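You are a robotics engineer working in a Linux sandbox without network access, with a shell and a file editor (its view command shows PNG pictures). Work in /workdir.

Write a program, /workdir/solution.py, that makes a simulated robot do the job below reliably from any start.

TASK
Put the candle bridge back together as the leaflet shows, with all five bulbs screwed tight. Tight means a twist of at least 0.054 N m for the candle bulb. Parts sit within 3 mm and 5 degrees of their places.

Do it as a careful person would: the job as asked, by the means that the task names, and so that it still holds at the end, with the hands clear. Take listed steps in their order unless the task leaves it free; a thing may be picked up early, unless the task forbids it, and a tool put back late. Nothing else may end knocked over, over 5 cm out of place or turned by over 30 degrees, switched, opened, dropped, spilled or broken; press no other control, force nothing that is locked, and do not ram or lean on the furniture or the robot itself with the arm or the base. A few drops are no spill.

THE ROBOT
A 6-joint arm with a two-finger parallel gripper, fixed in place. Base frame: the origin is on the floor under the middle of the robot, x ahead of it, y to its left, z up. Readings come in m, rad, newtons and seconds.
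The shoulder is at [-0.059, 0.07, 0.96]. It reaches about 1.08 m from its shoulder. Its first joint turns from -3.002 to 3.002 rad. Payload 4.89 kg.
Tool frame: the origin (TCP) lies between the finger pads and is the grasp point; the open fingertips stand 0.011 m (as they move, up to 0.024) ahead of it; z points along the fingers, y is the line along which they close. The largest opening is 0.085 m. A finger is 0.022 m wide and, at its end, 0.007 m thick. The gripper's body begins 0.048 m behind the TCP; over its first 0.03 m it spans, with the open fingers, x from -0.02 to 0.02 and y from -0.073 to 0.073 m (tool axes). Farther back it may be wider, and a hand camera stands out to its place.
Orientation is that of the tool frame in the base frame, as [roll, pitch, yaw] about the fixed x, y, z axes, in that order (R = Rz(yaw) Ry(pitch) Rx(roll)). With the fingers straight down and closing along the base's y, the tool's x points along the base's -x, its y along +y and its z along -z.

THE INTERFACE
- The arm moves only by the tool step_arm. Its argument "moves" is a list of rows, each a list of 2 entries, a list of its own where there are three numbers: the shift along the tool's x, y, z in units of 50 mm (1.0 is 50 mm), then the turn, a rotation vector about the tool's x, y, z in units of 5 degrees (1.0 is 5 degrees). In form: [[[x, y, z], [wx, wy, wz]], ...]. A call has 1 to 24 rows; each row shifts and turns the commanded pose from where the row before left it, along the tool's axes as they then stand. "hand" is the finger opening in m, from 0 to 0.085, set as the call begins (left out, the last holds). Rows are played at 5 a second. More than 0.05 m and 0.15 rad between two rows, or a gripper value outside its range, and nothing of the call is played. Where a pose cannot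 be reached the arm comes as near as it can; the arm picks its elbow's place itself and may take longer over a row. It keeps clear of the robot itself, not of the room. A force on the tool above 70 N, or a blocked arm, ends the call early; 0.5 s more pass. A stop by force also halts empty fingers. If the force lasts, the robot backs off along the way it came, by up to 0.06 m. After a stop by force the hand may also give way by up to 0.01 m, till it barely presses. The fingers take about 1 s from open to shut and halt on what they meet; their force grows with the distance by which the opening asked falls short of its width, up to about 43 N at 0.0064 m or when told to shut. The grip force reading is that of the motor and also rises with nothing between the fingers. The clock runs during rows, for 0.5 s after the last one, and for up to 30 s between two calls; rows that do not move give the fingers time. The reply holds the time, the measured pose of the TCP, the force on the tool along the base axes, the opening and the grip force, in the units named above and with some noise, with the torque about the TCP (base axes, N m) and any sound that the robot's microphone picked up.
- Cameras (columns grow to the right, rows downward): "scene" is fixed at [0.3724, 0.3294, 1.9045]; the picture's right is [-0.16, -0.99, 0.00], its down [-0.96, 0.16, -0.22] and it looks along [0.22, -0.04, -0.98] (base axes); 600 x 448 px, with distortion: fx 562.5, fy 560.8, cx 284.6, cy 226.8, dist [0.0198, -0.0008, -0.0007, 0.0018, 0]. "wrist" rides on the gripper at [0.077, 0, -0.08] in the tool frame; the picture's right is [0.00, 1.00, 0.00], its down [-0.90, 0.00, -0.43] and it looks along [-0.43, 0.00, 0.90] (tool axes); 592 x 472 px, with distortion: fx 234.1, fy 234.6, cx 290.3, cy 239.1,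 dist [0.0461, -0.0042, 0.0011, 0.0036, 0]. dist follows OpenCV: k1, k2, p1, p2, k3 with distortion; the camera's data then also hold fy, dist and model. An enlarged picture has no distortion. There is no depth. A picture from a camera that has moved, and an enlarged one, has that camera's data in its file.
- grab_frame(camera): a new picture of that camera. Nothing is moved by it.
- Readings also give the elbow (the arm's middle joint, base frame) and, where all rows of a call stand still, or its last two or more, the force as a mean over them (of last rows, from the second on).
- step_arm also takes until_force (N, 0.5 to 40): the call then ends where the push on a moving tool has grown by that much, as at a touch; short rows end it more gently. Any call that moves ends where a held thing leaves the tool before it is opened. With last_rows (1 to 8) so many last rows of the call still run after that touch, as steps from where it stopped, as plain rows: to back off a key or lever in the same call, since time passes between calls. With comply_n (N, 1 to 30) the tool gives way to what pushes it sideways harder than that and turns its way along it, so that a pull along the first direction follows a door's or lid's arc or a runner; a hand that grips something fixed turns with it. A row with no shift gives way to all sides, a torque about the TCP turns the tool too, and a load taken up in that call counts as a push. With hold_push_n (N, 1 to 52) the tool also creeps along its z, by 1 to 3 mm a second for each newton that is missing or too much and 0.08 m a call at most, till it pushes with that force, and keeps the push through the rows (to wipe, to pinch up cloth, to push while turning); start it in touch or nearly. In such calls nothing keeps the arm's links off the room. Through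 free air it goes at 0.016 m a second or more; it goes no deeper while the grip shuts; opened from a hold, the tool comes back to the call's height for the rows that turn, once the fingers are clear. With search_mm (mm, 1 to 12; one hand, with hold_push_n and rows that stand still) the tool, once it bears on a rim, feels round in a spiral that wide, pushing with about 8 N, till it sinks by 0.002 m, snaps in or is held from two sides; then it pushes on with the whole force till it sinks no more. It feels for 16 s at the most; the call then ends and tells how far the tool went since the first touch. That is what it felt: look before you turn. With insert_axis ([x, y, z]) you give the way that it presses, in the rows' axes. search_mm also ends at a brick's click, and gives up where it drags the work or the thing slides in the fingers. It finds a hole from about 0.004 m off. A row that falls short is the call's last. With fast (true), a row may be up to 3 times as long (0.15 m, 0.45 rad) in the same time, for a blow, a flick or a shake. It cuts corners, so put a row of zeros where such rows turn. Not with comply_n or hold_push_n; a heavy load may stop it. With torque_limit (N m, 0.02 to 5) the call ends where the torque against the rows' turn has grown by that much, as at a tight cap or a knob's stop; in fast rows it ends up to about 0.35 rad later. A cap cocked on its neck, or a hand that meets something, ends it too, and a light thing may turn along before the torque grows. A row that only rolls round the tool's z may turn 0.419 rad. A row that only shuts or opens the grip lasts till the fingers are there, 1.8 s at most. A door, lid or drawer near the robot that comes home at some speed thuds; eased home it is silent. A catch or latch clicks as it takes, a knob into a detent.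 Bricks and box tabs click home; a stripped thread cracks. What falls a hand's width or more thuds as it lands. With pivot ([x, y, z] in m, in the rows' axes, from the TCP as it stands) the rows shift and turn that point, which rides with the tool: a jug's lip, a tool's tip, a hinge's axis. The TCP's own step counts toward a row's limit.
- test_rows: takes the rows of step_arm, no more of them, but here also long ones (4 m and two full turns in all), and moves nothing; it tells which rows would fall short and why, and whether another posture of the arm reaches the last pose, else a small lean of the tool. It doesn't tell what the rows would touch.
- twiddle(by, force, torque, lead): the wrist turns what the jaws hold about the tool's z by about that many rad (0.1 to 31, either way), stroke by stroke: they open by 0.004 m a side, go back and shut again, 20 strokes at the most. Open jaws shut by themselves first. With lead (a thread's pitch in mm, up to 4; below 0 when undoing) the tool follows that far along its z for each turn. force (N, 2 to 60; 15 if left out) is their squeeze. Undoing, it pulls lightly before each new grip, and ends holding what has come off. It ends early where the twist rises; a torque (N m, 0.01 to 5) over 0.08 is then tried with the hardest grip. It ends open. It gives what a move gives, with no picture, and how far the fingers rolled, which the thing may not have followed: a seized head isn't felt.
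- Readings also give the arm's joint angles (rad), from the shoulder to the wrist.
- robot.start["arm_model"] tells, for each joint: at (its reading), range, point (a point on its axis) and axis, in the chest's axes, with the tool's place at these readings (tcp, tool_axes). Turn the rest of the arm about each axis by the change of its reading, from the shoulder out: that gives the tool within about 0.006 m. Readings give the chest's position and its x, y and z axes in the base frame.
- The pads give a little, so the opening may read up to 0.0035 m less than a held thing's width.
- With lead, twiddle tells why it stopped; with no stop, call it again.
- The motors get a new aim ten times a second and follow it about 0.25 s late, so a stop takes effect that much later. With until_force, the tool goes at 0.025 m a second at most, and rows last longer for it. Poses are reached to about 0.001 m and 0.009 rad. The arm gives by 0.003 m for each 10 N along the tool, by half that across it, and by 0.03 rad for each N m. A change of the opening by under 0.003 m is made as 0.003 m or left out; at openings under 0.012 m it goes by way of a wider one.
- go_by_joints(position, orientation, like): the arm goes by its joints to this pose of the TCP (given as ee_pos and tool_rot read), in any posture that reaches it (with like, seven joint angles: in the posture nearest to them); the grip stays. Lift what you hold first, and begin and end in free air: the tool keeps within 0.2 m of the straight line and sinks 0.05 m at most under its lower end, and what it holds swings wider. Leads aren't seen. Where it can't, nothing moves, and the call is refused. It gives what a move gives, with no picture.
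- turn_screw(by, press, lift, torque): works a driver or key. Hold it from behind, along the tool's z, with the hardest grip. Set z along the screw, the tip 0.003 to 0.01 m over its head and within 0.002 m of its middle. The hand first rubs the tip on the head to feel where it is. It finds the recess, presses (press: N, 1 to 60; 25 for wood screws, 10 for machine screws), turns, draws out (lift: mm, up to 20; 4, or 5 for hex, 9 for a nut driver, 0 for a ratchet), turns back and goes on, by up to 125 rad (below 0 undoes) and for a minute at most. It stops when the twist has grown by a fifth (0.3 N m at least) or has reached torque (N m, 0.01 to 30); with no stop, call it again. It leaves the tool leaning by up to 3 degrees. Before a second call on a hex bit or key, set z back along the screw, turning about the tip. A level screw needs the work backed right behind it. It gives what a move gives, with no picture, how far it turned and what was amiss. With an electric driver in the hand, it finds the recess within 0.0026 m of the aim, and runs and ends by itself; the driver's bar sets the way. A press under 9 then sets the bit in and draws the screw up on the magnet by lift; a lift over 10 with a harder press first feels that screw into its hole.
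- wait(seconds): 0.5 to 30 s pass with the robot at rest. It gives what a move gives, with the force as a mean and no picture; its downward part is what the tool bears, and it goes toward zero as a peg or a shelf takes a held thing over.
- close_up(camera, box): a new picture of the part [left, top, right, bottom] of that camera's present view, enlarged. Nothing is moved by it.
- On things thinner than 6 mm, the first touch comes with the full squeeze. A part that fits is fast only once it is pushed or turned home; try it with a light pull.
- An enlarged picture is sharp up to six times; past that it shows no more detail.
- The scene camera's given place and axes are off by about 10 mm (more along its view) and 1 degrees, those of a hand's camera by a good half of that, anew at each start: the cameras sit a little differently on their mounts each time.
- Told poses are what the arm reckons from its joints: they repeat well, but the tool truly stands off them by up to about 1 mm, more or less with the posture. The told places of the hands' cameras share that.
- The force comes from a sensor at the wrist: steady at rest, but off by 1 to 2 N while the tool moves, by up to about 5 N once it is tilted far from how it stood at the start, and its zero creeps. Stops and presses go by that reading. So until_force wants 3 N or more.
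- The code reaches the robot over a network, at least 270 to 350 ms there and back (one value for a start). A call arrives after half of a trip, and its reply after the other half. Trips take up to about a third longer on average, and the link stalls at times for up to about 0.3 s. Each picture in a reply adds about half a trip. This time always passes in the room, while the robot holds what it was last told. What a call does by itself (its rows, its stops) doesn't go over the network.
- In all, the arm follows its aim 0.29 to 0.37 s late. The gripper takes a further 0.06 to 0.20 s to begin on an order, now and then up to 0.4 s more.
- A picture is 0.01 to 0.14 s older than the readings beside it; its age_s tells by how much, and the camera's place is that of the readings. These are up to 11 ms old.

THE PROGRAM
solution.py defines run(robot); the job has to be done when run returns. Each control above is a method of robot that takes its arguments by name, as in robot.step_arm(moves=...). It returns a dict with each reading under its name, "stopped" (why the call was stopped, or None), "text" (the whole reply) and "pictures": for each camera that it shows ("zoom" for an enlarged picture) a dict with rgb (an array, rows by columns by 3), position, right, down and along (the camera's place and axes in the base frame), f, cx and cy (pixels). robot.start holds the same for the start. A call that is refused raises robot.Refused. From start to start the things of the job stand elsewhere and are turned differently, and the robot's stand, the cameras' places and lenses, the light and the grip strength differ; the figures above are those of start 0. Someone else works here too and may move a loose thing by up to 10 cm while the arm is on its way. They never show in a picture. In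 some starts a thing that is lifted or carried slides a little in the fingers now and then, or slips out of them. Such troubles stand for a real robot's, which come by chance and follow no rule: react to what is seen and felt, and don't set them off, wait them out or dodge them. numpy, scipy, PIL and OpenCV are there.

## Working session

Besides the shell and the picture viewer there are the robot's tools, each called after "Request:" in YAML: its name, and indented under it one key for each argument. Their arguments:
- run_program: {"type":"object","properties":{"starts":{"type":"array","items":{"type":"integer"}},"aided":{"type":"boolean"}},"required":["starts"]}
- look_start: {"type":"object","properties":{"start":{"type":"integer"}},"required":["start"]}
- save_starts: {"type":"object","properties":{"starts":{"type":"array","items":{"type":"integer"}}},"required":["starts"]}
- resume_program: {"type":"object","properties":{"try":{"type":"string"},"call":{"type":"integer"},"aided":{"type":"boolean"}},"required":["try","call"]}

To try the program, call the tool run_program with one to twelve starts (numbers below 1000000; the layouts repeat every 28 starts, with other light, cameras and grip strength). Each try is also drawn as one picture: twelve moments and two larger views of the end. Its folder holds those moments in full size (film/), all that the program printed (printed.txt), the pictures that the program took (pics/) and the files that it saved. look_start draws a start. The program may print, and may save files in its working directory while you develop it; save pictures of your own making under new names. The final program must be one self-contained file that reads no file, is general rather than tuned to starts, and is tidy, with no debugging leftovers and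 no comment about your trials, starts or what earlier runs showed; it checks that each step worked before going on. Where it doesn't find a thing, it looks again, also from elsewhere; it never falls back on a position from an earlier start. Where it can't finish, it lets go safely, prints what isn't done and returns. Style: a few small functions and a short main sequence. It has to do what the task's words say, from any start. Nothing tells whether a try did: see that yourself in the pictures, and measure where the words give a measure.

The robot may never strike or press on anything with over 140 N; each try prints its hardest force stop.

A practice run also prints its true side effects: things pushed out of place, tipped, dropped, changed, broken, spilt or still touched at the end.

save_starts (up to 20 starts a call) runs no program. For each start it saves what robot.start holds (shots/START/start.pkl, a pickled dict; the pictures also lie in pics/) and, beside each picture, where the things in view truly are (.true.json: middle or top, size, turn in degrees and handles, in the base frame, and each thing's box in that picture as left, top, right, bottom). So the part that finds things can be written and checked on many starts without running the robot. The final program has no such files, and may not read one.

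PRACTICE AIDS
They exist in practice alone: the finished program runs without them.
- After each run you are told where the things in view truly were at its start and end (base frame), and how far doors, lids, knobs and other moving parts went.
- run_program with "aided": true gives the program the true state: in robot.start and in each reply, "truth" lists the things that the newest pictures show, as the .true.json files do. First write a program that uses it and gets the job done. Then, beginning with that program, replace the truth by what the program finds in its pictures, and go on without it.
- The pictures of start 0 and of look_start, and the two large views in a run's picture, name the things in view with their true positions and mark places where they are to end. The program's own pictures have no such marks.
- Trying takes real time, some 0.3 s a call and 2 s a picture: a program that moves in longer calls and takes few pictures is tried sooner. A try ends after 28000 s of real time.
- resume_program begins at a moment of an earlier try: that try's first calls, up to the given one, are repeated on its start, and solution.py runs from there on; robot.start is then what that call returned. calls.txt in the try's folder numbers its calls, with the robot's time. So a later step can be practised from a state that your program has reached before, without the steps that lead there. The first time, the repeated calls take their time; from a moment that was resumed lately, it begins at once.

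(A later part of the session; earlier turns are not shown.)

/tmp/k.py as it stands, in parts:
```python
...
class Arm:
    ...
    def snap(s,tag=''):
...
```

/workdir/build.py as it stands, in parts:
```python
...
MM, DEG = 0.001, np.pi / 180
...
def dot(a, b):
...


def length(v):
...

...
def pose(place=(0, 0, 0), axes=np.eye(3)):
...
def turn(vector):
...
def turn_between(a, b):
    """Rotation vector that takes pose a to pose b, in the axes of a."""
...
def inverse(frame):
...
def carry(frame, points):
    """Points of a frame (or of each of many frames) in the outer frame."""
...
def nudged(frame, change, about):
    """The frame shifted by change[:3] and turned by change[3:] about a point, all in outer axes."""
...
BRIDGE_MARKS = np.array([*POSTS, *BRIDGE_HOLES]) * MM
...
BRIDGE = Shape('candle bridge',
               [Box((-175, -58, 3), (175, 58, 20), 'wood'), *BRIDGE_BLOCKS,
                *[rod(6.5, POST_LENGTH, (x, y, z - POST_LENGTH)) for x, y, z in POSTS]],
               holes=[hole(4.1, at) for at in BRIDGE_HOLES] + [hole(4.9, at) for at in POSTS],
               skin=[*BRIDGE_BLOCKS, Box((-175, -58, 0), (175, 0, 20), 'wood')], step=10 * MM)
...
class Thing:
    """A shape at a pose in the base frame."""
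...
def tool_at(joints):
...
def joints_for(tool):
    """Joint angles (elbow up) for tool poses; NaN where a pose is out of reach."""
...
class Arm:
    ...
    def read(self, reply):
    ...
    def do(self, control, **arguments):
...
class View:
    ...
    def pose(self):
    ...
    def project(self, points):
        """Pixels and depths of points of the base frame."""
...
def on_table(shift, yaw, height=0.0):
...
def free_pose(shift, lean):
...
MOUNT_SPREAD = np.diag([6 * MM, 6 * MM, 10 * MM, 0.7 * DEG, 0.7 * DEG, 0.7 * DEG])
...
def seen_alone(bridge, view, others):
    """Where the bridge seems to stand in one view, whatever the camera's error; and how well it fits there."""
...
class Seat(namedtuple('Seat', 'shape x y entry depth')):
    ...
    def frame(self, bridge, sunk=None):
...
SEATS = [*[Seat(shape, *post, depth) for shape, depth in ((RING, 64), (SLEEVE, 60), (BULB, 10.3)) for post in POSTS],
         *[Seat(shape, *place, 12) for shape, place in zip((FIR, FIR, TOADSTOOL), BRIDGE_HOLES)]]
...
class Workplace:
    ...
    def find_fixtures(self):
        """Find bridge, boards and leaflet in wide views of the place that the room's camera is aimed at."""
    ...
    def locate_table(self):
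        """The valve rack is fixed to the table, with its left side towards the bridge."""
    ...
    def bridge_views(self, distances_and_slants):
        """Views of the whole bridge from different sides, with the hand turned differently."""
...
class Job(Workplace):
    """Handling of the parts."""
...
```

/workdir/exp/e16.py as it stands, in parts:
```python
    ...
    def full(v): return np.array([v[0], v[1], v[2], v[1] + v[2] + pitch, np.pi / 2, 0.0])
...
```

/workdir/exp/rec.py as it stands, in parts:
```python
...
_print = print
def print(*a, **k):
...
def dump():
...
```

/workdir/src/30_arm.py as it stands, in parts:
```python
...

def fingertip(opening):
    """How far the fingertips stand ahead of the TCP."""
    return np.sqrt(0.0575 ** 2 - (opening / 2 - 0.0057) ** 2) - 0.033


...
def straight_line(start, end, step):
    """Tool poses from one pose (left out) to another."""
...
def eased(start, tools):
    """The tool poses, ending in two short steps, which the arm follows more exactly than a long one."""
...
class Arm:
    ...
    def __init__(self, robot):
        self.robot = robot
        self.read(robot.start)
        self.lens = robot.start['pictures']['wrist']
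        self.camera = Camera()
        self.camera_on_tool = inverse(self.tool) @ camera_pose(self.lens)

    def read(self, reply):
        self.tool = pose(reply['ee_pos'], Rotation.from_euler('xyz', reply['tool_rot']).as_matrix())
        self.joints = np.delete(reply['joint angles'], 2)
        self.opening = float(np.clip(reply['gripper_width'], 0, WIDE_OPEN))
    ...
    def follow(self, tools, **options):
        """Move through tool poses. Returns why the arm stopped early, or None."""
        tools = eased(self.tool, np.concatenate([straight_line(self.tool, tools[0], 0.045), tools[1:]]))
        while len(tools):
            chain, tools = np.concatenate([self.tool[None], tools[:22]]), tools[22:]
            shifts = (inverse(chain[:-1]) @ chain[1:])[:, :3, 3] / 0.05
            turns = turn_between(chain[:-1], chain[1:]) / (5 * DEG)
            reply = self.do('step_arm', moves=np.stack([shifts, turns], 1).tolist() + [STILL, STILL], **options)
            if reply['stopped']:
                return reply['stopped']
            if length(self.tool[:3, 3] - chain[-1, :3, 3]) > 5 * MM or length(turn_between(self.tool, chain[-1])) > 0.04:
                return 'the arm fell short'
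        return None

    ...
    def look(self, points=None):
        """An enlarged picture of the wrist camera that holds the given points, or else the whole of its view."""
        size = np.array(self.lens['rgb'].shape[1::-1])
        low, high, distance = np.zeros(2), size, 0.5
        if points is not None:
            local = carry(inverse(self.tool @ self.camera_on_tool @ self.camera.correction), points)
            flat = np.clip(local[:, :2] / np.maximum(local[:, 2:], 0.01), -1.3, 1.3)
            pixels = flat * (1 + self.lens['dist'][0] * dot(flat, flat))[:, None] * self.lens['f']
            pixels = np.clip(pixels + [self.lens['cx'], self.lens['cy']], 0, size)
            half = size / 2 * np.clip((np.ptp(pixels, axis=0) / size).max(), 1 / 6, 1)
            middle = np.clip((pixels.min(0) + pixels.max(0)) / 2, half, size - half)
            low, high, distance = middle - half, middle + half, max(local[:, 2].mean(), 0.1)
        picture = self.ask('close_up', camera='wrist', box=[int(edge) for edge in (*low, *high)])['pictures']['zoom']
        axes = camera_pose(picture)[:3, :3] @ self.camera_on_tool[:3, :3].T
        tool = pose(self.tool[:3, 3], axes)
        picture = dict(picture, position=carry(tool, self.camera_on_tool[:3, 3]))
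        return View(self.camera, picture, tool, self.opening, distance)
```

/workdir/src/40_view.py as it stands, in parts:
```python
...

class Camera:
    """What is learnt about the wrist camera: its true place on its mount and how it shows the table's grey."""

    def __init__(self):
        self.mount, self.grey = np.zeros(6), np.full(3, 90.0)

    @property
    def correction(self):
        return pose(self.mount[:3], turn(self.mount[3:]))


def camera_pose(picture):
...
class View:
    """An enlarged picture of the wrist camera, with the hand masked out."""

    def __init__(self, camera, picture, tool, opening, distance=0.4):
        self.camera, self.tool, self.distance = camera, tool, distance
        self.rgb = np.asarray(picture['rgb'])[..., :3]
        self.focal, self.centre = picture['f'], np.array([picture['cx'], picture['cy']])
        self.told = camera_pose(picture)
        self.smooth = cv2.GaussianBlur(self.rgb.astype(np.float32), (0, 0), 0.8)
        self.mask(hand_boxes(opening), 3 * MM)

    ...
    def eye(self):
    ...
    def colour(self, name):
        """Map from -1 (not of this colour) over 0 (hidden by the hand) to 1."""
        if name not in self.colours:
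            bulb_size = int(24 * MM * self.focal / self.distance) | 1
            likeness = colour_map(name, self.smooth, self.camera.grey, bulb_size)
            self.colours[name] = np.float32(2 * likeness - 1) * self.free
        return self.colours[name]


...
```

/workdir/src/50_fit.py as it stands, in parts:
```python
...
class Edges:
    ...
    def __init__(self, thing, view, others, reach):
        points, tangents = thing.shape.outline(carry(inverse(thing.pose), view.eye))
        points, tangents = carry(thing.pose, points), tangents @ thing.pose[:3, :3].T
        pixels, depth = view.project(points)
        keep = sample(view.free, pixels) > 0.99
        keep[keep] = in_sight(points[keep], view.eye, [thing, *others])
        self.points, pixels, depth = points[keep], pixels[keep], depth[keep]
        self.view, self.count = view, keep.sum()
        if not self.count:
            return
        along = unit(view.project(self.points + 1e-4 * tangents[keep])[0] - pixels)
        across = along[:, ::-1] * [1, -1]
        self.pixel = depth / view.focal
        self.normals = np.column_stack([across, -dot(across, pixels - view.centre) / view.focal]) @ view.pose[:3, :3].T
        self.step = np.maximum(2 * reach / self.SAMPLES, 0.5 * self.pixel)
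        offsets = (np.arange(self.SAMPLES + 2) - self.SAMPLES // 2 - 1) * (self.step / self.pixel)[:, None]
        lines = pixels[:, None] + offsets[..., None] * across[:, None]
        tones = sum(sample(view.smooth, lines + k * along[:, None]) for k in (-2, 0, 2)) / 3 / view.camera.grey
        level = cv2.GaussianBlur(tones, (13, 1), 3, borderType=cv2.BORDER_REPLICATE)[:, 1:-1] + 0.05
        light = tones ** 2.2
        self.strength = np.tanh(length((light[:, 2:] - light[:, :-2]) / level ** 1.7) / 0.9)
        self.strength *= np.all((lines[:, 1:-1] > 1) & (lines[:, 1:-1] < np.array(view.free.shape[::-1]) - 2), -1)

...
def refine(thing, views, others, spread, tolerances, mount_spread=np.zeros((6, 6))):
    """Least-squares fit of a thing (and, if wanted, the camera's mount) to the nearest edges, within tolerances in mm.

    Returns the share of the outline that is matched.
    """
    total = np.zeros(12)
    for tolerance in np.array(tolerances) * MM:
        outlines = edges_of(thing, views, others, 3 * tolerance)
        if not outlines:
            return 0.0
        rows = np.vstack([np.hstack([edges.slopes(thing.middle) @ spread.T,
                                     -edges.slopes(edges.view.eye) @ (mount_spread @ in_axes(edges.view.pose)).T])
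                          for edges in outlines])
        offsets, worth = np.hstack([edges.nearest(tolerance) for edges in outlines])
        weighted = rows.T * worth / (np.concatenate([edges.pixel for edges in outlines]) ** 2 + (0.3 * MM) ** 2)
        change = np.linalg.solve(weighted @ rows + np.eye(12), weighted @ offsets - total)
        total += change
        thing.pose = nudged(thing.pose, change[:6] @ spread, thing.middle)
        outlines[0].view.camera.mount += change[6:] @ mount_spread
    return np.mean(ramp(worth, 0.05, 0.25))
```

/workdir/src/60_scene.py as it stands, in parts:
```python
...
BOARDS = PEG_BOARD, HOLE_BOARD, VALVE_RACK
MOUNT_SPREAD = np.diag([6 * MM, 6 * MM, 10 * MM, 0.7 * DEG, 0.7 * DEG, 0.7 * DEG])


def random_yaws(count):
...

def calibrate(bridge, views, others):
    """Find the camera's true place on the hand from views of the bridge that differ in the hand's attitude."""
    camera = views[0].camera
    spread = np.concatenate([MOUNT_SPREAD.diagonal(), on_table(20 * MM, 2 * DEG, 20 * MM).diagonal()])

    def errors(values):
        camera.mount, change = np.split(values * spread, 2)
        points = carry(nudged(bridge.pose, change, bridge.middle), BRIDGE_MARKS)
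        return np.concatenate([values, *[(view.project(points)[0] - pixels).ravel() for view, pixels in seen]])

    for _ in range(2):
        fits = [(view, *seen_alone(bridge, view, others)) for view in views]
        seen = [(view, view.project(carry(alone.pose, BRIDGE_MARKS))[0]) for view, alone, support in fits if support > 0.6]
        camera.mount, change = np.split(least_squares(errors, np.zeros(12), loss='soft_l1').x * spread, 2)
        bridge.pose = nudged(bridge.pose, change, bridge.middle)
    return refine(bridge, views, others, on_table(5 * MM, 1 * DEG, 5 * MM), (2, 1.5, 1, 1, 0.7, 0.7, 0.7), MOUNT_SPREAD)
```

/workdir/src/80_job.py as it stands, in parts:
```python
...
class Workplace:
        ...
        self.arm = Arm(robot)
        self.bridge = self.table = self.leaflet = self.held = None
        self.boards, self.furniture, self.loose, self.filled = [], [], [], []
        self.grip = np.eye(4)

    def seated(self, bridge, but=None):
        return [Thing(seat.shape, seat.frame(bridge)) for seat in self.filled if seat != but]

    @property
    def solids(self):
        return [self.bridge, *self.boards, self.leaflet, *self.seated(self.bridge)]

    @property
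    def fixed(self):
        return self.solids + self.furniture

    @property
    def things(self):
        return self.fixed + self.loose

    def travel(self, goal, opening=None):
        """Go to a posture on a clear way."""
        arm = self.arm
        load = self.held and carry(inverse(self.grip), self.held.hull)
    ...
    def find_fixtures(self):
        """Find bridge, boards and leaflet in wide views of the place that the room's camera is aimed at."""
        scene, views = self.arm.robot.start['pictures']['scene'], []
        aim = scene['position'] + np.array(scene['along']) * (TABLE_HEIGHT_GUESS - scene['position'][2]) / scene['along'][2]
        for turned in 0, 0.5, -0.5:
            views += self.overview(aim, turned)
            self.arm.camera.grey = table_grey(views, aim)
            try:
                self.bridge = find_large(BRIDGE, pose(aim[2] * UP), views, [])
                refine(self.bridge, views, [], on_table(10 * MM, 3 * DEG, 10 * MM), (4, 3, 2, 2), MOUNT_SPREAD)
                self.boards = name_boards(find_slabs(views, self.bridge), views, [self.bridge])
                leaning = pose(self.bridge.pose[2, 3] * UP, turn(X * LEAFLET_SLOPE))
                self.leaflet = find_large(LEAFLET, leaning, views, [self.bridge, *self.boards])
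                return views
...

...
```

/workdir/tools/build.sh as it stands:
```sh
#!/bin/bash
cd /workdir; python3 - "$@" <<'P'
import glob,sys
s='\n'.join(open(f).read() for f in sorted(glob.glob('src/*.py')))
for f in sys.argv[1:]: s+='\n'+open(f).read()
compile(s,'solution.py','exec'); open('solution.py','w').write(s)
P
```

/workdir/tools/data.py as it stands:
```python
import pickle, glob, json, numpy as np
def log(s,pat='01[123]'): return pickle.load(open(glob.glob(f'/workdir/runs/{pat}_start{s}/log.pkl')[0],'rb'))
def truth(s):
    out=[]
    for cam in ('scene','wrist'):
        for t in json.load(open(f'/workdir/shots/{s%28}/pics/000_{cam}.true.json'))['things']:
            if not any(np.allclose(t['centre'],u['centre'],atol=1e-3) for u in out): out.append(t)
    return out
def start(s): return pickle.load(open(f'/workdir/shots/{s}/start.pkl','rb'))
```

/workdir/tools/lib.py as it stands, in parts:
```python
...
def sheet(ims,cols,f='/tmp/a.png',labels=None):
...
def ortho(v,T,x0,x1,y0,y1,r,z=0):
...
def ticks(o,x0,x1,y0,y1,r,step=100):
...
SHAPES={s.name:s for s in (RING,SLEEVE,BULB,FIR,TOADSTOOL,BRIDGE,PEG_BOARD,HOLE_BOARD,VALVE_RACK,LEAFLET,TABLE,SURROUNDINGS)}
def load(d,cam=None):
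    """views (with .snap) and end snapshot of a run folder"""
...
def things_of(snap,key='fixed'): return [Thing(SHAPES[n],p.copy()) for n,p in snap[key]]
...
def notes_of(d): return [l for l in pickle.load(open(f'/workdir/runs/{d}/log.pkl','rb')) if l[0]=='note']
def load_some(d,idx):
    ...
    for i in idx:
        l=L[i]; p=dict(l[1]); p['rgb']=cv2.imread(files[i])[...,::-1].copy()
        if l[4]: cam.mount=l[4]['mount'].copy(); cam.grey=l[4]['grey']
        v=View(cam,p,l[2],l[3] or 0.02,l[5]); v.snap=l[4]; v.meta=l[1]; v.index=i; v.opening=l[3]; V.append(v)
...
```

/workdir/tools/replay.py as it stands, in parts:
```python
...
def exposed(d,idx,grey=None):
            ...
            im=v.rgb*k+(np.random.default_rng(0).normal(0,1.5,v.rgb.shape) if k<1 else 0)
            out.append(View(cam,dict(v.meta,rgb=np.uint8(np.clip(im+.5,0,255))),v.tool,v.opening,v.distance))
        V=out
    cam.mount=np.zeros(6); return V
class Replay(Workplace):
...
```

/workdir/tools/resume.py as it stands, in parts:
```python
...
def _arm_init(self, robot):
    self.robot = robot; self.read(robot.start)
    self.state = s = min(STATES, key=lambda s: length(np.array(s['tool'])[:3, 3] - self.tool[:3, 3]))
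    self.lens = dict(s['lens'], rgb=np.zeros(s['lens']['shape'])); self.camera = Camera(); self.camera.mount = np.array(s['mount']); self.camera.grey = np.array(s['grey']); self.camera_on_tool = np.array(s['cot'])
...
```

```bash
cd /workdir && cat > exp/e18.py <<'E'
def main(robot):
    job = Job(robot); arm = job.arm
    job.find_fixtures(); job.locate_table()
    look = arm.look; out = []
    def several(points=None):
        t0 = arm.tool.copy(); V = [look(points) for _ in range(2)]
        arm.do('wait', seconds=1); t1 = arm.tool.copy(); V.append(look(points))
        out.append((t0, t1, [v.index for v in V]))
        g = [np.float32(cv2.cvtColor(v.rgb, cv2.COLOR_RGB2GRAY)) for v in V]
        w = cv2.createHanningWindow(g[0].shape[::-1], cv2.CV_32F)
        _print((t1 - t0)[:3, 3] / MM, turn_between(t0, t1) * 1e3, '|', [np.round(cv2.phaseCorrelate(g[0], x, w)[0], 2) for x in g[1:]], [turn_between(V[0].told, v.told) * 1e3 for v in V[1:]], [v.centre - V[0].centre for v in V[1:]])
        return V[0]
    arm.look = several
    job.bridge_views([(0.33, 10), (0.28, 40), (0.4, 40), (0.28, 40), (0.33, 25), (0.28, 40)])
run = main
E
tools/build.sh exp/e18.py exp/rec.py
```

```text
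(no output)
```

Request:
run_program:
  starts: [58]

```text
start 58: the program ran to its end; ended at 73 s after 39 calls; force stops 0; side effects: none; picture: runs/037_start58/film.png
truly, at the start (base frame, m): candle bridge middle [0.691, 0.179, 0.821], turned -91.0 degrees; drip ring middle [0.684, 0.642, 0.746], turned 133.0 degrees; candle sleeve middle [0.759, 0.583, 0.77], turned -47.0 degrees; drip ring middle [0.853, 0.462, 0.746], turned 17.0 degrees; candle sleeve middle [0.503, 0.207, 0.77], turned 159.0 degrees; drip ring middle [0.617, 0.403, 0.758], turned -37.0 degrees; candle sleeve middle [0.788, 0.356, 0.77], turned -151.0 degrees; drip ring middle [0.579, 0.236, 0.746], turned -133.0 degrees; candle sleeve middle [0.811, 0.543, 0.77], turned 50.0 degrees; drip ring middle [0.554, 0.316, 0.746], turned 65.0 degrees; candle sleeve middle [0.844, 0.366, 0.77], turned 161.0 degrees; fir tree middle [0.514, 0.063, 0.777], turned 151.0 degrees; toadstool middle [0.828, 0.008, 0.768], turned -22.0 degrees; fir tree middle [0.844, -0.14, 0.777], turned -114.0 degrees; candle bulb middle [0.497, -0.167, 0.748], turned -100.0 degrees; candle bulb middle [0.604, 0.02, 0.748], turned -139.0 degrees
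truly, at the end (base frame, m): candle bridge middle [0.691, 0.179, 0.821], turned -91.0 degrees; drip ring middle [0.684, 0.642, 0.746], turned 133.0 degrees; candle sleeve middle [0.759, 0.583, 0.77], turned -47.0 degrees; drip ring middle [0.853, 0.462, 0.746], turned 17.0 degrees; candle sleeve middle [0.503, 0.207, 0.77], turned 159.0 degrees; drip ring middle [0.617, 0.403, 0.758], turned -37.0 degrees; candle sleeve middle [0.788, 0.356, 0.77], turned -151.0 degrees; drip ring middle [0.579, 0.236, 0.746], turned -133.0 degrees; candle sleeve middle [0.811, 0.543, 0.77], turned 50.0 degrees; drip ring middle [0.554, 0.316, 0.746], turned 65.0 degrees; candle sleeve middle [0.844, 0.366, 0.77], turned 161.0 degrees; fir tree middle [0.514, 0.063, 0.777], turned 151.0 degrees; toadstool middle [0.828, 0.008, 0.768], turned -22.0 degrees; fir tree middle [0.844, -0.14, 0.777], turned -114.0 degrees; candle bulb middle [0.497, -0.167, 0.748], turned -100.0 degrees; candle bulb middle [0.604, 0.02, 0.748], turned -139.0 degrees
[0. 0. 0.] [0. 0. 0.] | [array([-0.02, -0.  ]), array([-0.01, -0.  ])] [array([0.01, 0.05, 0.08]), array([0.01, 0.05, 0.08])] [array([0., 0.]), array([0., 0.])]
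[0.  0.  0.1] [0. 0. 0.] | [array([ 0.01, -0.01]), array([0.  , 0.01])] [array([0.05, 0.05, 0.  ]), array([0.05, 0.  , 0.  ])] [array([0., 0.]), array([0., 0.])]
[0.1 0.  0. ] [0. 0. 0.] | [array([0.02, 0.01]), array([-1.32, -0.14])] [array([ 0.02,  0.04, -0.04]), array([ 0., -0.,  0.])] [array([0., 0.]), array([-0.5,  0.4])]
[0. 0. 0.] [0. 0. 0.] | [array([-0.  , -0.01]), array([-0.02, -0.  ])] [array([-0.  , -0.04,  0.03]), array([-0.01, -0.08,  0.03])] [array([0., 0.]), array([0., 0.])]
[0.  0.1 0. ] [0. 0. 0.] | [array([ 0.05, -0.01]), array([0.03, 0.01])] [array([ 0.  , -0.06, -0.04]), array([-0., -0., -0.])] [array([0., 0.]), array([0., 0.])]
[ 0.   0.  -0.1] [-2.17 -0.71 -0.68] | [array([-0.05,  0.  ]), array([ 1.81, -0.1 ])] [array([0.02, 0.03, 0.13]), array([-0.01,  0.03,  0.1 ])] [array([0., 0.]), array([ 1.7, -0.1])]
real 41 cpu 3 calls 39
```

```bash
cd /workdir && cat > /tmp/c4.py <<'E'
exec(open('/workdir/tools/lib.py').read())
import json
def bundle(V,bridge,marks,joint=0,lens=0,each=0):
    cam=V[0].camera; base=bridge.pose
    spread=np.concatenate([MOUNT_SPREAD.diagonal(), on_table(20*MM,2*DEG,20*MM).diagonal(),[joint]*6,np.array([0.02,0.01,0.02,0.02,0.02])*lens])
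    J=[joints_for(v.tool) for v,_ in marks]
    def errors(values):
        x=values*spread; cam.mount=x[:6]; out=[values]
        pts=carry(nudged(base,x[6:12],bridge.middle),BRIDGE_MARKS)
        for (v,px),q in zip(marks,J):
            P=tool_at(q+x[12:18])@inverse(tool_at(q))@v.pose
            l=carry(inverse(P),pts); u=l[:,:2]/l[:,2:]
            u=u*(1+x[18]+x[20]*dot(u,u))[:,None]*[1,1+x[19]]+x[21:23]
            out.append((u*v.focal+v.centre-px).ravel()*2)
        return np.concatenate(out)
    r=least_squares(errors,np.zeros(len(spread)),loss='soft_l1'); x=r.x*spread
    e=errors(r.x)[len(spread):].reshape(len(marks),-1)/2
    print('mount',x[:3]/MM,x[3:6]/DEG,'j',x[12:18]*1e3 if joint else '','lens',x[18:] if lens else '','bridge',carry(nudged(base,x[6:12],bridge.middle),BRIDGE.middle)*1e3,'\n   rms',np.sqrt((e**2).mean(1)).round(2))
for d in sys.argv[1:]:
    V=load_some(d,range(3,16)); cam=V[0].camera; m0=cam.mount.copy()
    print(d, json.load(open(f'/workdir/runs/{d}/pics/000_wrist.json')))
    T=things_of(V[-1].snap); bridge=T[0]
    fits=[(v,*seen_alone(bridge,v,[T[4]])) for v in V[:6]]
    marks=[(v,v.project(carry(a.pose,BRIDGE_MARKS))[0]) for v,a,s in fits if s>0.6]
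    bundle(V,bridge,marks); bundle(V,bridge,marks,joint=0.005); bundle(V,bridge,marks,lens=1)
E
python3 /tmp/c4.py 036_start58 032_start11 036_start77
```

```text
036_start58 {'position': [0.478, 0.0857, 1.0802], 'right': [0.0011, 1.0, 0.0051], 'down': [0.9031, -0.0032, 0.4294], 'along': [0.4294, 0.0042, -0.9031], 'f': 234.1, 'cx': 290.3, 'cy': 239.1, 'fy': 234.6, 'dist': [0.0461, -0.0042, 0.0011, 0.0036, 0], 'model': 'radial', 'age_s': 0.107}
mount [1.082 1.116 1.349] [ 1.101 -0.066  0.284] j  lens  bridge [690.141 179.968 821.696] 
   rms [0.56 2.27 2.04 0.44 1.51 1.  ]
mount [ 0.982 -0.324  1.25 ] [ 0.843  0.079 -0.025] j [-0.062 -0.956  0.687  2.169  6.63  -0.109] lens  bridge [691.734 176.845 822.124] 
   rms [0.19 0.23 0.22 0.15 0.21 0.11]
mount [0.977 1.182 1.319] [-0.02   0.332  0.371] j  lens [-0.005  0.004 -0.014  0.008  0.021] bridge [690.206 180.03  821.558] 
   rms [0.68 1.98 1.94 0.47 1.47 1.1 ]
032_start11 {'position': [0.5412, 0.0016, 1.1265], 'right': [-0.0029, 1.0, -0.0017], 'down': [0.9024, 0.0034, 0.4309], 'along': [0.4309, -0.0003, -0.9024], 'f': 234.1, 'cx': 290.3, 'cy': 239.1, 'fy': 234.6, 'dist': [0.0461, -0.0042, 0.0011, 0.0036, 0], 'model': 'radial', 'age_s': 0.11}
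mount [ 1.088 -6.25   2.646] [ 0.077  0.703 -0.4  ] j  lens  bridge [490.553 243.879 822.185] 
   rms [0.88 0.9  1.16 0.66 0.3  1.11]
mount [ 1.342 -6.808  2.503] [ 0.068  0.494 -0.072] j [ 0.104  1.159 -1.116 -0.715 -3.007 -0.62 ] lens  bridge [490.386 245.226 821.888] 
   rms [0.18 0.16 0.18 0.28 0.12 0.31]
mount [ 0.985 -5.801  1.822] [ 0.953  0.685 -0.378] j  lens [ 0.006 -0.001  0.011 -0.    -0.014] bridge [490.586 243.885 822.17 ] 
   rms [0.81 0.86 1.08 0.63 0.39 0.93]
036_start77 {'position': [0.1819, 0.4467, 1.1776], 'right': [-0.0004, 1.0, -0.0003], 'down': [0.9029, 0.0005, 0.43], 'along': [0.43, -0.0, -0.9029], 'f': 234.1, 'cx': 290.3, 'cy': 239.1, 'fy': 234.6, 'dist': [0.0461, -0.0042, 0.0011, 0.0036, 0], 'model': 'radial', 'age_s': 0.036}
mount [ 2.366 -7.791 -3.035] [-0.456 -0.121  0.123] j  lens  bridge [554.862 230.062 822.477] 
   rms [0.33 0.19 0.33 0.16 0.31 0.31]
mount [ 2.586 -8.044 -2.965] [-0.478 -0.132  0.023] j [-0.028 -0.375 -0.235  0.175  0.641  0.364] lens  bridge [555.119 229.753 822.626] 
   rms [0.2  0.15 0.19 0.1  0.26 0.32]
mount [ 2.369 -7.891 -2.911] [-0.515 -0.174  0.115] j  lens [ 0.001 -0.001 -0.003 -0.001  0.001] bridge [554.858 230.064 822.486] 
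   rms [0.33 0.18 0.28 0.18 0.29 0.29]
```

```bash
cd /workdir && cat tools/data.py | head -40; cat > /tmp/c5.py <<'E'
exec(open('/workdir/tools/lib.py').read())
import json
M={}
for d in sorted(os.listdir('/workdir/runs')):
    if not('028'<=d[:3]<='036') or not os.path.exists(f'/workdir/runs/{d}/log.pkl') or d[:3] in ('031','033','034','035'): continue
    try: V=load_some(d,range(3,15))
    except Exception as e: continue
    if V[0].snap is None: continue
    T=things_of(V[-1].snap); bridge=T[0]
    fits=[(v,*seen_alone(bridge,v,[T[4]])) for v in V[:6]]
    J=sorted(glob.glob(f'/workdir/runs/{d}/pics/*_zoom.json'),key=lambda f:int(os.path.basename(f).split('_')[0]))
    M[d]=(bridge.pose,[dict(tool=v.tool,told=v.told,f=v.focal,c=v.centre,px=v.project(carry(a.pose,BRIDGE_MARKS))[0],raw=np.array(json.load(open(J[v.index]))['position']),age=v.meta['age_s']) for v,a,s in fits if s>0.6])
pickle.dump(M,open('/tmp/marks.pkl','wb'))
E
python3 /tmp/c5.py; ls shots | wc -l; cat shots/2/pics/*scene.true.json | head -c 600
```

```text
import pickle, glob, json, numpy as np
def log(s,pat='01[123]'): return pickle.load(open(glob.glob(f'/workdir/runs/{pat}_start{s}/log.pkl')[0],'rb'))
def truth(s):
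    out=[]
    for cam in ('scene','wrist'):
        for t in json.load(open(f'/workdir/shots/{s%28}/pics/000_{cam}.true.json'))['things']:
            if not any(np.allclose(t['centre'],u['centre'],atol=1e-3) for u in out): out.append(t)
    return out
def start(s): return pickle.load(open(f'/workdir/shots/{s}/start.pkl','rb'))
28
{"time_s": 0.0, "things": [{"name": "candle bridge", "centre": [0.691, 0.179, 0.821], "size": [0.35, 0.116, 0.163], "yaw": -91.0, "tilt": 0, "foot_top_z": [0.74, 0.903], "box": [212, 145, 365, 296]}, {"name": "drip ring", "centre": [0.684, 0.642, 0.746], "size": [0.039, 0.039, 0.012], "yaw": 133.0, "tilt": 0, "foot_top_z": [0.74, 0.752], "box": [119, 375, 141, 397]}, {"name": "candle sleeve", "centre": [0.759, 0.583, 0.77], "size": [0.018, 0.018, 0.06], "yaw": -47.0, "tilt": 0, "foot_top_z": [0.74, 0.799], "box": [115, 328, 133, 342]}, {"name": "drip ring", "centre": [0.853, 0.462, 0.746], "si
```

```bash
cd /workdir && cat > /tmp/c6.py <<'E'
exec(open('/workdir/tools/lib.py').read())
M=pickle.load(open('/tmp/marks.pkl','rb'))
def bundle(base,marks,joint,raw=False,fix=None):
    mid=carry(base,BRIDGE.middle)
    spread=np.concatenate([MOUNT_SPREAD.diagonal(), on_table(20*MM,2*DEG,20*MM).diagonal(),joint])
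    J=[joints_for(m['tool']) for m in marks]
    def errors(values):
        x=values*spread; out=[values]; B=nudged(base,x[6:12],mid)
        pts=carry(B,BRIDGE_MARKS)
        for m,q in zip(marks,J):
            told=m['told'].copy()
            if raw: told[:3,3]=m['raw']
            P=tool_at(q+x[12:18])@inverse(tool_at(q))@told@pose(x[:3],turn(x[3:6]))
            l=carry(inverse(P),pts); u=l[:,:2]/l[:,2:]
            out.append((u*m['f']+m['c']-m['px']).ravel()*2)
        if fix is not None: out.append((carry(B,BRIDGE.middle)-fix)/(0.4*MM)*[1,1,0])
        return np.concatenate(out)
    r=least_squares(errors,np.zeros(len(spread)),loss='soft_l1'); x=r.x*spread
    e=errors(r.x)[len(spread):len(spread)+16*len(marks)]/2
    return x,np.sqrt((e**2).mean()),carry(nudged(base,x[6:12],mid),BRIDGE.middle)
if __name__=='__main__':
 for d,(base,marks) in M.items():
    tr=np.array([t for t in truth(int(d[9:])) if t['name']=='candle bridge'][0]['centre'])
    x0,r0,b0=bundle(base,marks,np.zeros(6)); x1,r1,b1=bundle(base,marks,np.full(6,0.003)); x2,r2,b2=bundle(base,marks,np.full(6,0.003),True)
    print(d[9:],'%.2f'%marks[0]['age'],'%.2f %.2f %.2f'%(r0,r1,r2),np.round((b0-tr)/MM,1),np.round((b1-tr)/MM,1),np.round(x1[13:17]*1e3,1))
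E
python3 /tmp/c6.py
```

```text
30 0.05 0.25 0.21 0.19 [ 0.1 -0.9  1.2] [ 0.3 -0.8  0.9] [-0.3  1.1  1.6 -0.3]
32 0.03 0.28 0.20 0.21 [-0.3 -0.   1.2] [-0.4  0.2  1.1] [-0.6  0.9  0.6 -0.6]
33 0.05 0.41 0.28 0.26 [-0.7  0.1  2. ] [ 0.2 -0.1  0.7] [2.  0.1 2.5 1. ]
35 0.04 0.44 0.27 0.30 [0.5 0.2 1.1] [ 0.6 -0.3  1.7] [-0.1 -0.7 -0.7  1.1]
36 0.07 0.39 0.26 0.20 [-1.   0.2  1.9] [-0.3 -0.   1.4] [0.5 0.3 1.9 0.9]
40 0.05 0.23 0.19 0.12 [-0.5  0.   1.6] [-0.2  0.2  1.7] [-0.4  0.1  0.7 -0.2]
41 0.09 0.23 0.20 0.24 [ 0.3 -0.4  1.5] [ 0.6 -0.2  1.4] [ 0.5 -0.4  0.2 -0.2]
42 0.03 0.26 0.20 0.23 [0.1 0.4 1.6] [0.2 0.7 1.6] [ 0.3 -0.6 -0.2 -0.5]
43 0.04 0.41 0.22 0.25 [-0.5 -1.2  1.6] [ 0.5 -0.9  2. ] [-0.9 -0.   2.  -0.2]
45 0.08 0.27 0.17 0.16 [-0.2 -0.5  1.5] [ 0.3 -0.3  1.5] [-0.5  0.6  1.6 -0.3]
46 0.04 0.36 0.19 0.26 [ 0.3 -0.5  1.7] [ 0.2 -0.1  1.4] [ 0.7 -0.4 -0.2 -1. ]
50 0.04 0.40 0.26 0.23 [-0.6 -0.8  1.5] [ 0.1 -0.5  1.6] [ 0.2 -0.9  0.6 -0.6]
52 0.01 0.48 0.29 0.30 [ 0.8 -1.1  1.5] [ 0.6 -0.4  1.2] [ 0.4  0.1  0.5 -1.6]
53 0.01 0.27 0.24 0.23 [0.2 0.1 1.8] [0.7 0.3 1.2] [ 1.  -0.1  1.2 -0.1]
54 0.05 0.22 0.18 0.25 [ 0.  -0.2  1.8] [ 0.3 -0.1  1.3] [ 0.3  0.6  1.5 -0.2]
55 0.05 0.19 0.18 0.17 [0.  0.2 1.7] [0.2 0.1 1.7] [-0.1 -0.2  0.2  0.3]
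17 0.04 0.17 0.15 0.19 [ 0.2 -0.1  1.1] [0.2 0.  1.1] [-0.   0.1  0.2 -0.3]
21 0.10 0.41 0.16 0.16 [0.4 0.9 2. ] [0.3 0.3 0.9] [2.2 0.6 1.1 1.1]
23 0.04 0.29 0.22 0.14 [-0.5  0.2  1.4] [-0.2  0.3  0.7] [-0.5  1.9  2.8  0.1]
6 0.02 0.30 0.17 0.23 [-0.4 -0.8  1.1] [ 0.1 -0.4  1.4] [-0.9  0.1  0.9 -0.9]
11 0.10 0.88 0.22 0.34 [-0.4 -0.1  1.2] [-0.6  1.2  0.9] [ 1.1 -1.  -0.7 -3. ]
16 0.04 0.27 0.12 0.24 [-0.7  0.4  1.6] [-0.   0.5  1.5] [-0.  -0.5  0.9 -0.3]
17 0.03 0.25 0.22 0.23 [ 0.2 -0.   1.2] [ 0.5 -0.   1.1] [ 0.5 -0.8 -0.   0.1]
7 0.02 0.28 0.20 0.21 [ 0.5 -0.9  1.3] [ 0.5 -0.5  1.4] [ 0.1 -0.5 -0.5 -0.9]
58 0.11 1.48 0.19 0.17 [-0.9  1.   0.7] [ 0.7 -2.1  1.1] [-0.9  0.6  2.1  6.6]
73 0.04 0.41 0.20 0.24 [-0.2 -0.8  1.6] [ 0.1 -0.1  1.3] [ 0.   0.6  1.4 -1.4]
76 0.05 0.25 0.18 0.16 [ 0.1 -0.3  1.7] [-0.2  0.   2.4] [-1.7  0.6  0.3 -0.9]
77 0.04 0.28 0.21 0.17 [-0.1  0.1  1.5] [ 0.1 -0.2  1.6] [-0.4 -0.2  0.2  0.6]
```

```bash
cd /workdir && cp -r src /tmp/src_v1 && python3 - <<'E'
def sub(p,a,b):
    s=open(p).read(); assert s.count(a)==1,(p,a,s.count(a)); open(p,'w').write(s.replace(a,b))
p='src/30_arm.py'
sub(p,'''def fingertip(opening):''','''def with_joint_errors(tools, errors):
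    """Tool poses as they come out when each joint stands off by a little."""
    moved = tool_at(joints_for(tools) + errors)
    return np.where(np.isfinite(moved), moved, tools)


def fingertip(opening):''')
sub(p,'''        self.robot = robot
        self.read(robot.start)
        self.lens = robot.start['pictures']['wrist']
        self.camera = Camera()
        self.camera_on_tool = inverse(self.tool) @ camera_pose(self.lens)

    def read(self, reply):
        self.tool = pose(reply['ee_pos'], Rotation.from_euler('xyz', reply['tool_rot']).as_matrix())
''','''        self.robot, self.calibration = robot, Calibration()
        self.read(robot.start)
        self.lens = robot.start['pictures']['wrist']
        self.camera_on_tool = inverse(self.told) @ camera_pose(self.lens)

    @property
    def tool(self):
        return with_joint_errors(self.told, self.calibration.joint_errors)

    def read(self, reply):
        self.told = pose(reply['ee_pos'], Rotation.from_euler('xyz', reply['tool_rot']).as_matrix())
''')
sub(p,'''        tools = eased(self.tool, np.concatenate([straight_line(self.tool, tools[0], 0.045), tools[1:]]))
        while len(tools):
            chain, tools = np.concatenate([self.tool[None], tools[:22]]), tools[22:]
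''','''        tools = with_joint_errors(tools, -self.calibration.joint_errors)
        tools = eased(self.told, np.concatenate([straight_line(self.told, tools[0], 0.045), tools[1:]]))
        while len(tools):
            chain, tools = np.concatenate([self.told[None], tools[:22]]), tools[22:]
''')
sub(p,"if length(self.tool[:3, 3] - chain[-1, :3, 3]) > 5 * MM or length(turn_between(self.tool, chain[-1])) > 0.04:","if length(self.told[:3, 3] - chain[-1, :3, 3]) > 5 * MM or length(turn_between(self.told, chain[-1])) > 0.04:")
sub(p,"self.camera_on_tool @ self.camera.correction","self.camera_on_tool @ self.calibration.correction")
sub(p,'''        axes = camera_pose(picture)[:3, :3] @ self.camera_on_tool[:3, :3].T
        tool = pose(self.tool[:3, 3], axes)
        picture = dict(picture, position=carry(tool, self.camera_on_tool[:3, 3]))
        return View(self.camera, picture, tool, self.opening, distance)''','''        told = pose(self.told[:3, 3], camera_pose(picture)[:3, :3] @ self.camera_on_tool[:3, :3].T)
        picture = dict(picture, position=carry(told, self.camera_on_tool[:3, 3]))
        return View(self.calibration, picture, told, self.opening, distance)''')
p='src/40_view.py'
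sub(p,'''class Camera:
    """What is learnt about the wrist camera: its true place on its mount and how it shows the table's grey."""

    def __init__(self):
        self.mount, self.grey = np.zeros(6), np.full(3, 90.0)
''','''class Calibration:
    """The errors of the wrist camera's mount and of the joints' readings, and the grey in which the table is shown."""

    def __init__(self):
        self.mount, self.joint_errors, self.grey = np.zeros(6), np.zeros(6), np.full(3, 90.0)
''')
sub(p,'''    def __init__(self, camera, picture, tool, opening, distance=0.4):
        self.camera, self.tool, self.distance = camera, tool, distance
''','''    def __init__(self, calibration, picture, told, opening, distance):
        self.calibration, self.told, self.distance = calibration, told, distance
        self.levers = (with_joint_errors(told, 1e-4 * np.eye(6)) - told) / 1e-4
        self.on_tool = inverse(told) @ camera_pose(picture)
''')
sub(p,"        self.told = camera_pose(picture)\n","")
sub(p,'''    @property
    def pose(self):
        return self.told @ self.camera.correction
''','''    @property
    def tool(self):
        return self.told + np.einsum('j,jab->ab', self.calibration.joint_errors, self.levers)

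    @property
    def pose(self):
        return self.tool @ self.on_tool @ self.calibration.correction
''')
sub(p,"self.camera.grey","self.calibration.grey")
p='src/50_fit.py'
sub(p,"view.camera.grey","view.calibration.grey"); sub(p,"view.camera.mount","view.calibration.mount")
p='src/60_scene.py'
sub(p,'''0.7 * DEG, 0.7 * DEG, 0.7 * DEG])
''','''0.7 * DEG, 0.7 * DEG, 0.7 * DEG])
JOINT_SPREAD = np.array([0, 0.001, 0.001, 0.002, 0.003, 0])
''')
s=open(p).read(); s=s[:s.index('def calibrate')]+'''def calibrate(bridge, views, others):
    """Find the errors of camera mount and joints from views of the bridge that differ in the hand's attitude."""
    calibration = views[0].calibration
    spread = np.concatenate([MOUNT_SPREAD.diagonal(), JOINT_SPREAD, on_table(20 * MM, 2 * DEG, 20 * MM).diagonal()])

    def adopt(values):
        calibration.mount, calibration.joint_errors, change = np.split(values * spread, 3)
        return nudged(bridge.pose, change, bridge.middle)

    def errors(values):
        points = carry(adopt(values), BRIDGE_MARKS)
        return np.concatenate([values, *[2 * (view.project(points)[0] - pixels).ravel() for view, pixels in seen]])

    for _ in range(2):
        fits = [(view, *seen_alone(bridge, view, others)) for view in views]
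        seen = [(view, view.project(carry(alone.pose, BRIDGE_MARKS))[0]) for view, alone, support in fits if support > 0.6]
        bridge.pose = adopt(least_squares(errors, np.zeros(18), loss='soft_l1').x)
    return refine(bridge, views, others, on_table(5 * MM, 1 * DEG, 5 * MM), (2, 1.5, 1, 1, 0.7, 0.7, 0.7), MOUNT_SPREAD)
'''
open(p,'w').write(s)
sub('src/80_job.py',"self.arm.camera.grey","self.arm.calibration.grey")
E
grep -n "\.camera\b" src/*.py tools/*.py exp/rec.py | cut -c1-170
```

```text
tools/lib.py:54:    V,end=load(d); s=V[3].snap; V[0].camera.mount=s['mount'].copy(); T=things_of(s); bridge=T[0]; before=bridge.pose
tools/lib.py:60:    V,end=load(d); s=V[3].snap; V[0].camera.mount=s['mount'].copy(); T=things_of(s); bridge=T[0]; before=bridge.pose
tools/replay.py:6:    V=load_some(d,idx); cam=V[0].camera
tools/replay.py:21:        self.arm=types.SimpleNamespace(camera=self.V[0].camera,robot=types.SimpleNamespace(start=dict(pictures=dict(scene=sc))))
tools/resume.py:19:    self.lens = dict(s['lens'], rgb=np.zeros(s['lens']['shape'])); self.camera = Camera(); self.camera.mount = np.array(s['mount']); self.camera.grey =
exp/rec.py:18:    return dict(mount=j.arm.camera.mount.copy(), grey=j.arm.camera.grey, fixed=[d(t) for t in [j.bridge, *j.boards, j.leaflet, *j.furniture, *j.seated(j.bri
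```

```bash
cd /workdir && python3 - <<'E'
import re
for p in ('tools/lib.py','tools/replay.py','tools/resume.py','exp/rec.py'):
    s=open(p).read()
    s=s.replace('Camera()','Calibration()').replace('.camera.','.calibration.').replace('[0].camera','[0].calibration').replace('self.camera =','self.calibration =').replace('(camera=','(calibration=')
    s=s.replace("return dict(mount=j.arm.calibration.mount.copy(),","return dict(mount=j.arm.calibration.mount.copy(), jerr=j.arm.calibration.joint_errors.copy(),")
    s=s.replace("if l[4]: cam.mount=l[4]['mount'].copy();","if l[4]: cam.mount=l[4]['mount'].copy(); cam.joint_errors=l[4].get('jerr',np.zeros(6)).copy();")
    s=s.replace("self.calibration.grey = np.array(s['grey']);","self.calibration.grey = np.array(s['grey']); self.calibration.joint_errors = np.array(s.get('jerr', [0] * 6));")
    s=s.replace("- self.tool[:3, 3]))","- self.told[:3, 3]))")
    s=s.replace("v.tool,v.opening,v.distance","v.told,v.opening,v.distance").replace("cam.mount=np.zeros(6); return V","cam.mount=np.zeros(6); cam.joint_errors=np.zeros(6); return V")
    open(p,'w').write(s)
E
cat > /tmp/c7.py <<'E'
"""recalibrate and look at the consistency of single-view bridge fits"""
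exec(open('/workdir/tools/lib.py').read())
def recalibrated(d,idx):
    V=load_some(d,list(range(3,10))+idx); cam=V[0].calibration; old=cam.mount.copy()
    T=things_of(V[0].snap); bridge=T[0]; cam.mount=np.zeros(6); cam.joint_errors=np.zeros(6)
    s=calibrate(bridge,V[:6],[T[4]])
    return V[7:],bridge,s,old,things_of(V[6].snap)[0]
if __name__=='__main__':
  for d in sys.argv[1:]:
    idx=sorted({n[2] for n in notes_of(d) if n[1]=='slid' and n[2]<101})
    V,bridge,s,old,oldbridge=recalibrated(d,idx); cam=V[0].calibration
    print(d,'%.2f'%s,cam.joint_errors*1e3,bridge.middle)
    for mode in 'new','old':
        if mode=='old': cam.mount=old; cam.joint_errors=np.zeros(6); bridge=oldbridge
        R=[]
        for v in V:
            b=Thing(BRIDGE,bridge.pose); fx=v.snap['fixed'][7:]; scr=[Thing(s_.shape,s_.frame(b)) for s_ in [SEATS[k] for k in v.snap['filled']]]+things_of(v.snap,'loose')
            if v.snap['held']: scr.append(Thing(SHAPES[v.snap['held']],v.tool@inverse(v.snap['grip'])))
            s0=refine(Thing(BRIDGE,b.pose),[v],scr,free_pose(1e-7,1e-7),(0.7,))
            s1=refine(b,[v],scr,free_pose(2*MM,0.4*DEG),(3,2,1.5,1,0.7,0.7))
            marks=carry(b.pose,BRIDGE_MARKS); k=np.argmin(length(marks-v.tool[:3,3]))
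            R.append([s0,s1,*(marks[k]-carry(bridge.pose,BRIDGE_MARKS)[k])/MM])
        R=np.array(R); print('  ',mode,'support',np.percentile(R[:,0],[0,50]).round(2),np.percentile(R[:,1],[0,50]).round(2),'mean',R[:,2:].mean(0).round(2),'sd',R[:,2:].std(0).round(2),'max',np.abs(R[:,2:]).max(0).round(1))
E
python3 /tmp/c7.py 036_start58 032_start11 036_start77 & python3 /tmp/c7.py 036_start73 036_start76 032_start7 032_start16 > /tmp/o2.txt; wait; cat /tmp/o2.txt
```

```text
036_start58 0.81 [-0.    -3.533 -1.182 -1.21   6.609  0.   ] [0.691 0.177 0.825]
   new support [0.59 0.76] [0.68 0.81] mean [ 0.19 -0.25 -0.01] sd [0.29 0.36 0.35] max [0.9 0.9 1.1]
   old support [0.28 0.55] [0.59 0.77] mean [ 0.73 -0.75  0.35] sd [1.09 0.55 0.53] max [3.2 1.7 1.7]
032_start11 0.83 [-0.     1.568  0.23   1.378 -2.985 -0.   ] [0.491 0.245 0.821]
   new support [0.33 0.72] [0.61 0.76] mean [-0.07 -0.1   0.11] sd [0.99 0.46 0.26] max [2.3 1.4 0.6]
   old support [0.2 0.5] [0.61 0.75] mean [-0.16 -0.06 -0.25] sd [0.96 0.57 0.38] max [2.  1.2 1.2]
036_start77 0.80 [ 0.    -0.34  -0.21   0.196  0.585  0.   ] [0.555 0.23  0.823]
   new support [0.31 0.67] [0.61 0.77] mean [ 0.52  0.34 -0.12] sd [0.47 0.42 0.43] max [1.5 1.3 1. ]
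   old support [0.24 0.64] [0.6  0.78] mean [ 0.63  0.26 -0.15] sd [0.66 0.5  0.4 ] max [1.9 1.3 0.8]
036_start73 0.83 [-0.    -0.07   0.362  1.125 -1.37   0.   ] [0.755 0.23  0.822]
   new support [0.47 0.78] [0.71 0.8 ] mean [-0.26  0.03  0.31] sd [0.32 0.27 0.55] max [1.2 0.8 1.7]
   old support [0.43 0.79] [0.68 0.8 ] mean [-0.08  0.11  0.33] sd [0.36 0.31 0.53] max [0.8 0.8 1.5]
036_start76 0.82 [ 0.    -0.58   0.623  0.841 -0.71  -0.   ] [0.23  0.645 0.823]
   new support [0.63 0.78] [0.63 0.81] mean [ 0.03 -0.    0.3 ] sd [0.3  0.29 0.4 ] max [0.7 0.9 1.2]
   old support [0.61 0.77] [0.65 0.81] mean [-0.05  0.23  0.4 ] sd [0.3  0.43 0.36] max [0.7 1.3 1.3]
032_start7 0.84 [ 0.     0.519  0.048  0.41  -0.812  0.   ] [0.751 0.272 0.822]
   new support [0.54 0.8 ] [0.74 0.84] mean [-0.4  -0.07 -0.05] sd [0.33 0.21 0.32] max [1.4 0.4 0.9]
   old support [0.68 0.8 ] [0.74 0.83] mean [-0.28  0.07 -0.02] sd [0.36 0.23 0.37] max [1.2 0.5 1. ]
032_start16 0.79 [ 0.    -0.098 -0.473  0.918 -0.273 -0.   ] [0.659 0.126 0.823]
   new support [0.3  0.75] [0.61 0.78] mean [-0.06 -0.11  0.13] sd [0.54 0.42 0.34] max [1.6 1.4 0.8]
   old support [0.35 0.75] [0.61 0.78] mean [ 0.01 -0.03  0.05] sd [0.54 0.41 0.39] max [1.5 1.3 1.1]
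```

```bash
cd /workdir && python3 - <<'E'
def sub(p,a,b):
    s=open(p).read(); assert s.count(a)==1,(p,a,s.count(a)); open(p,'w').write(s.replace(a,b))
sub('src/60_scene.py',"*[2 * (view.project(points)[0] - pixels).ravel() for view, pixels in seen]])","*[np.arcsinh(2 * (view.project(points)[0] - pixels).ravel()) for view, pixels in seen]])")
sub('src/60_scene.py',"np.zeros(18), loss='soft_l1').x","np.zeros(18)).x")
E
cat > /tmp/b1.py <<'E'
exec(open('/tmp/c7.py').read().split("if __name__")[0])
ims=[]
cands=[]
for d in '036_start73','036_start77','036_start76','032_start7','032_start16':
    V=load_some(d,range(3,10)); b=things_of(V[6].snap)[0]
    for v in V[:6]:
        e=carry(inverse(b.pose),v.eye); cands.append((d,v,b,e))
for key,y in ((lambda c:c[3][1]/length(c[3])+abs(c[3][0]),8.5),(lambda c:-c[3][1]/length(c[3])+abs(c[3][0]),51.5)):
  for d,v,b,e in sorted(cands,key=key)[:2 if y<10 else 1]:
    print(d,v.index,e)
    T=b.pose@pose([0,y*MM,0],turn(X*np.pi/2))
    o,_=ortho(v,T,-185,185,0,110,0.25); ims.append(ticks(o,-185,185,0,110,0.25,10))
sheet(ims,1)
E
python3 /tmp/b1.py
```

```text
032_start16 7 [ 0.01  -0.257  0.32 ]
036_start73 6 [-0.106 -0.189  0.289]
036_start76 8 [-0.122  0.202  0.295]
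```

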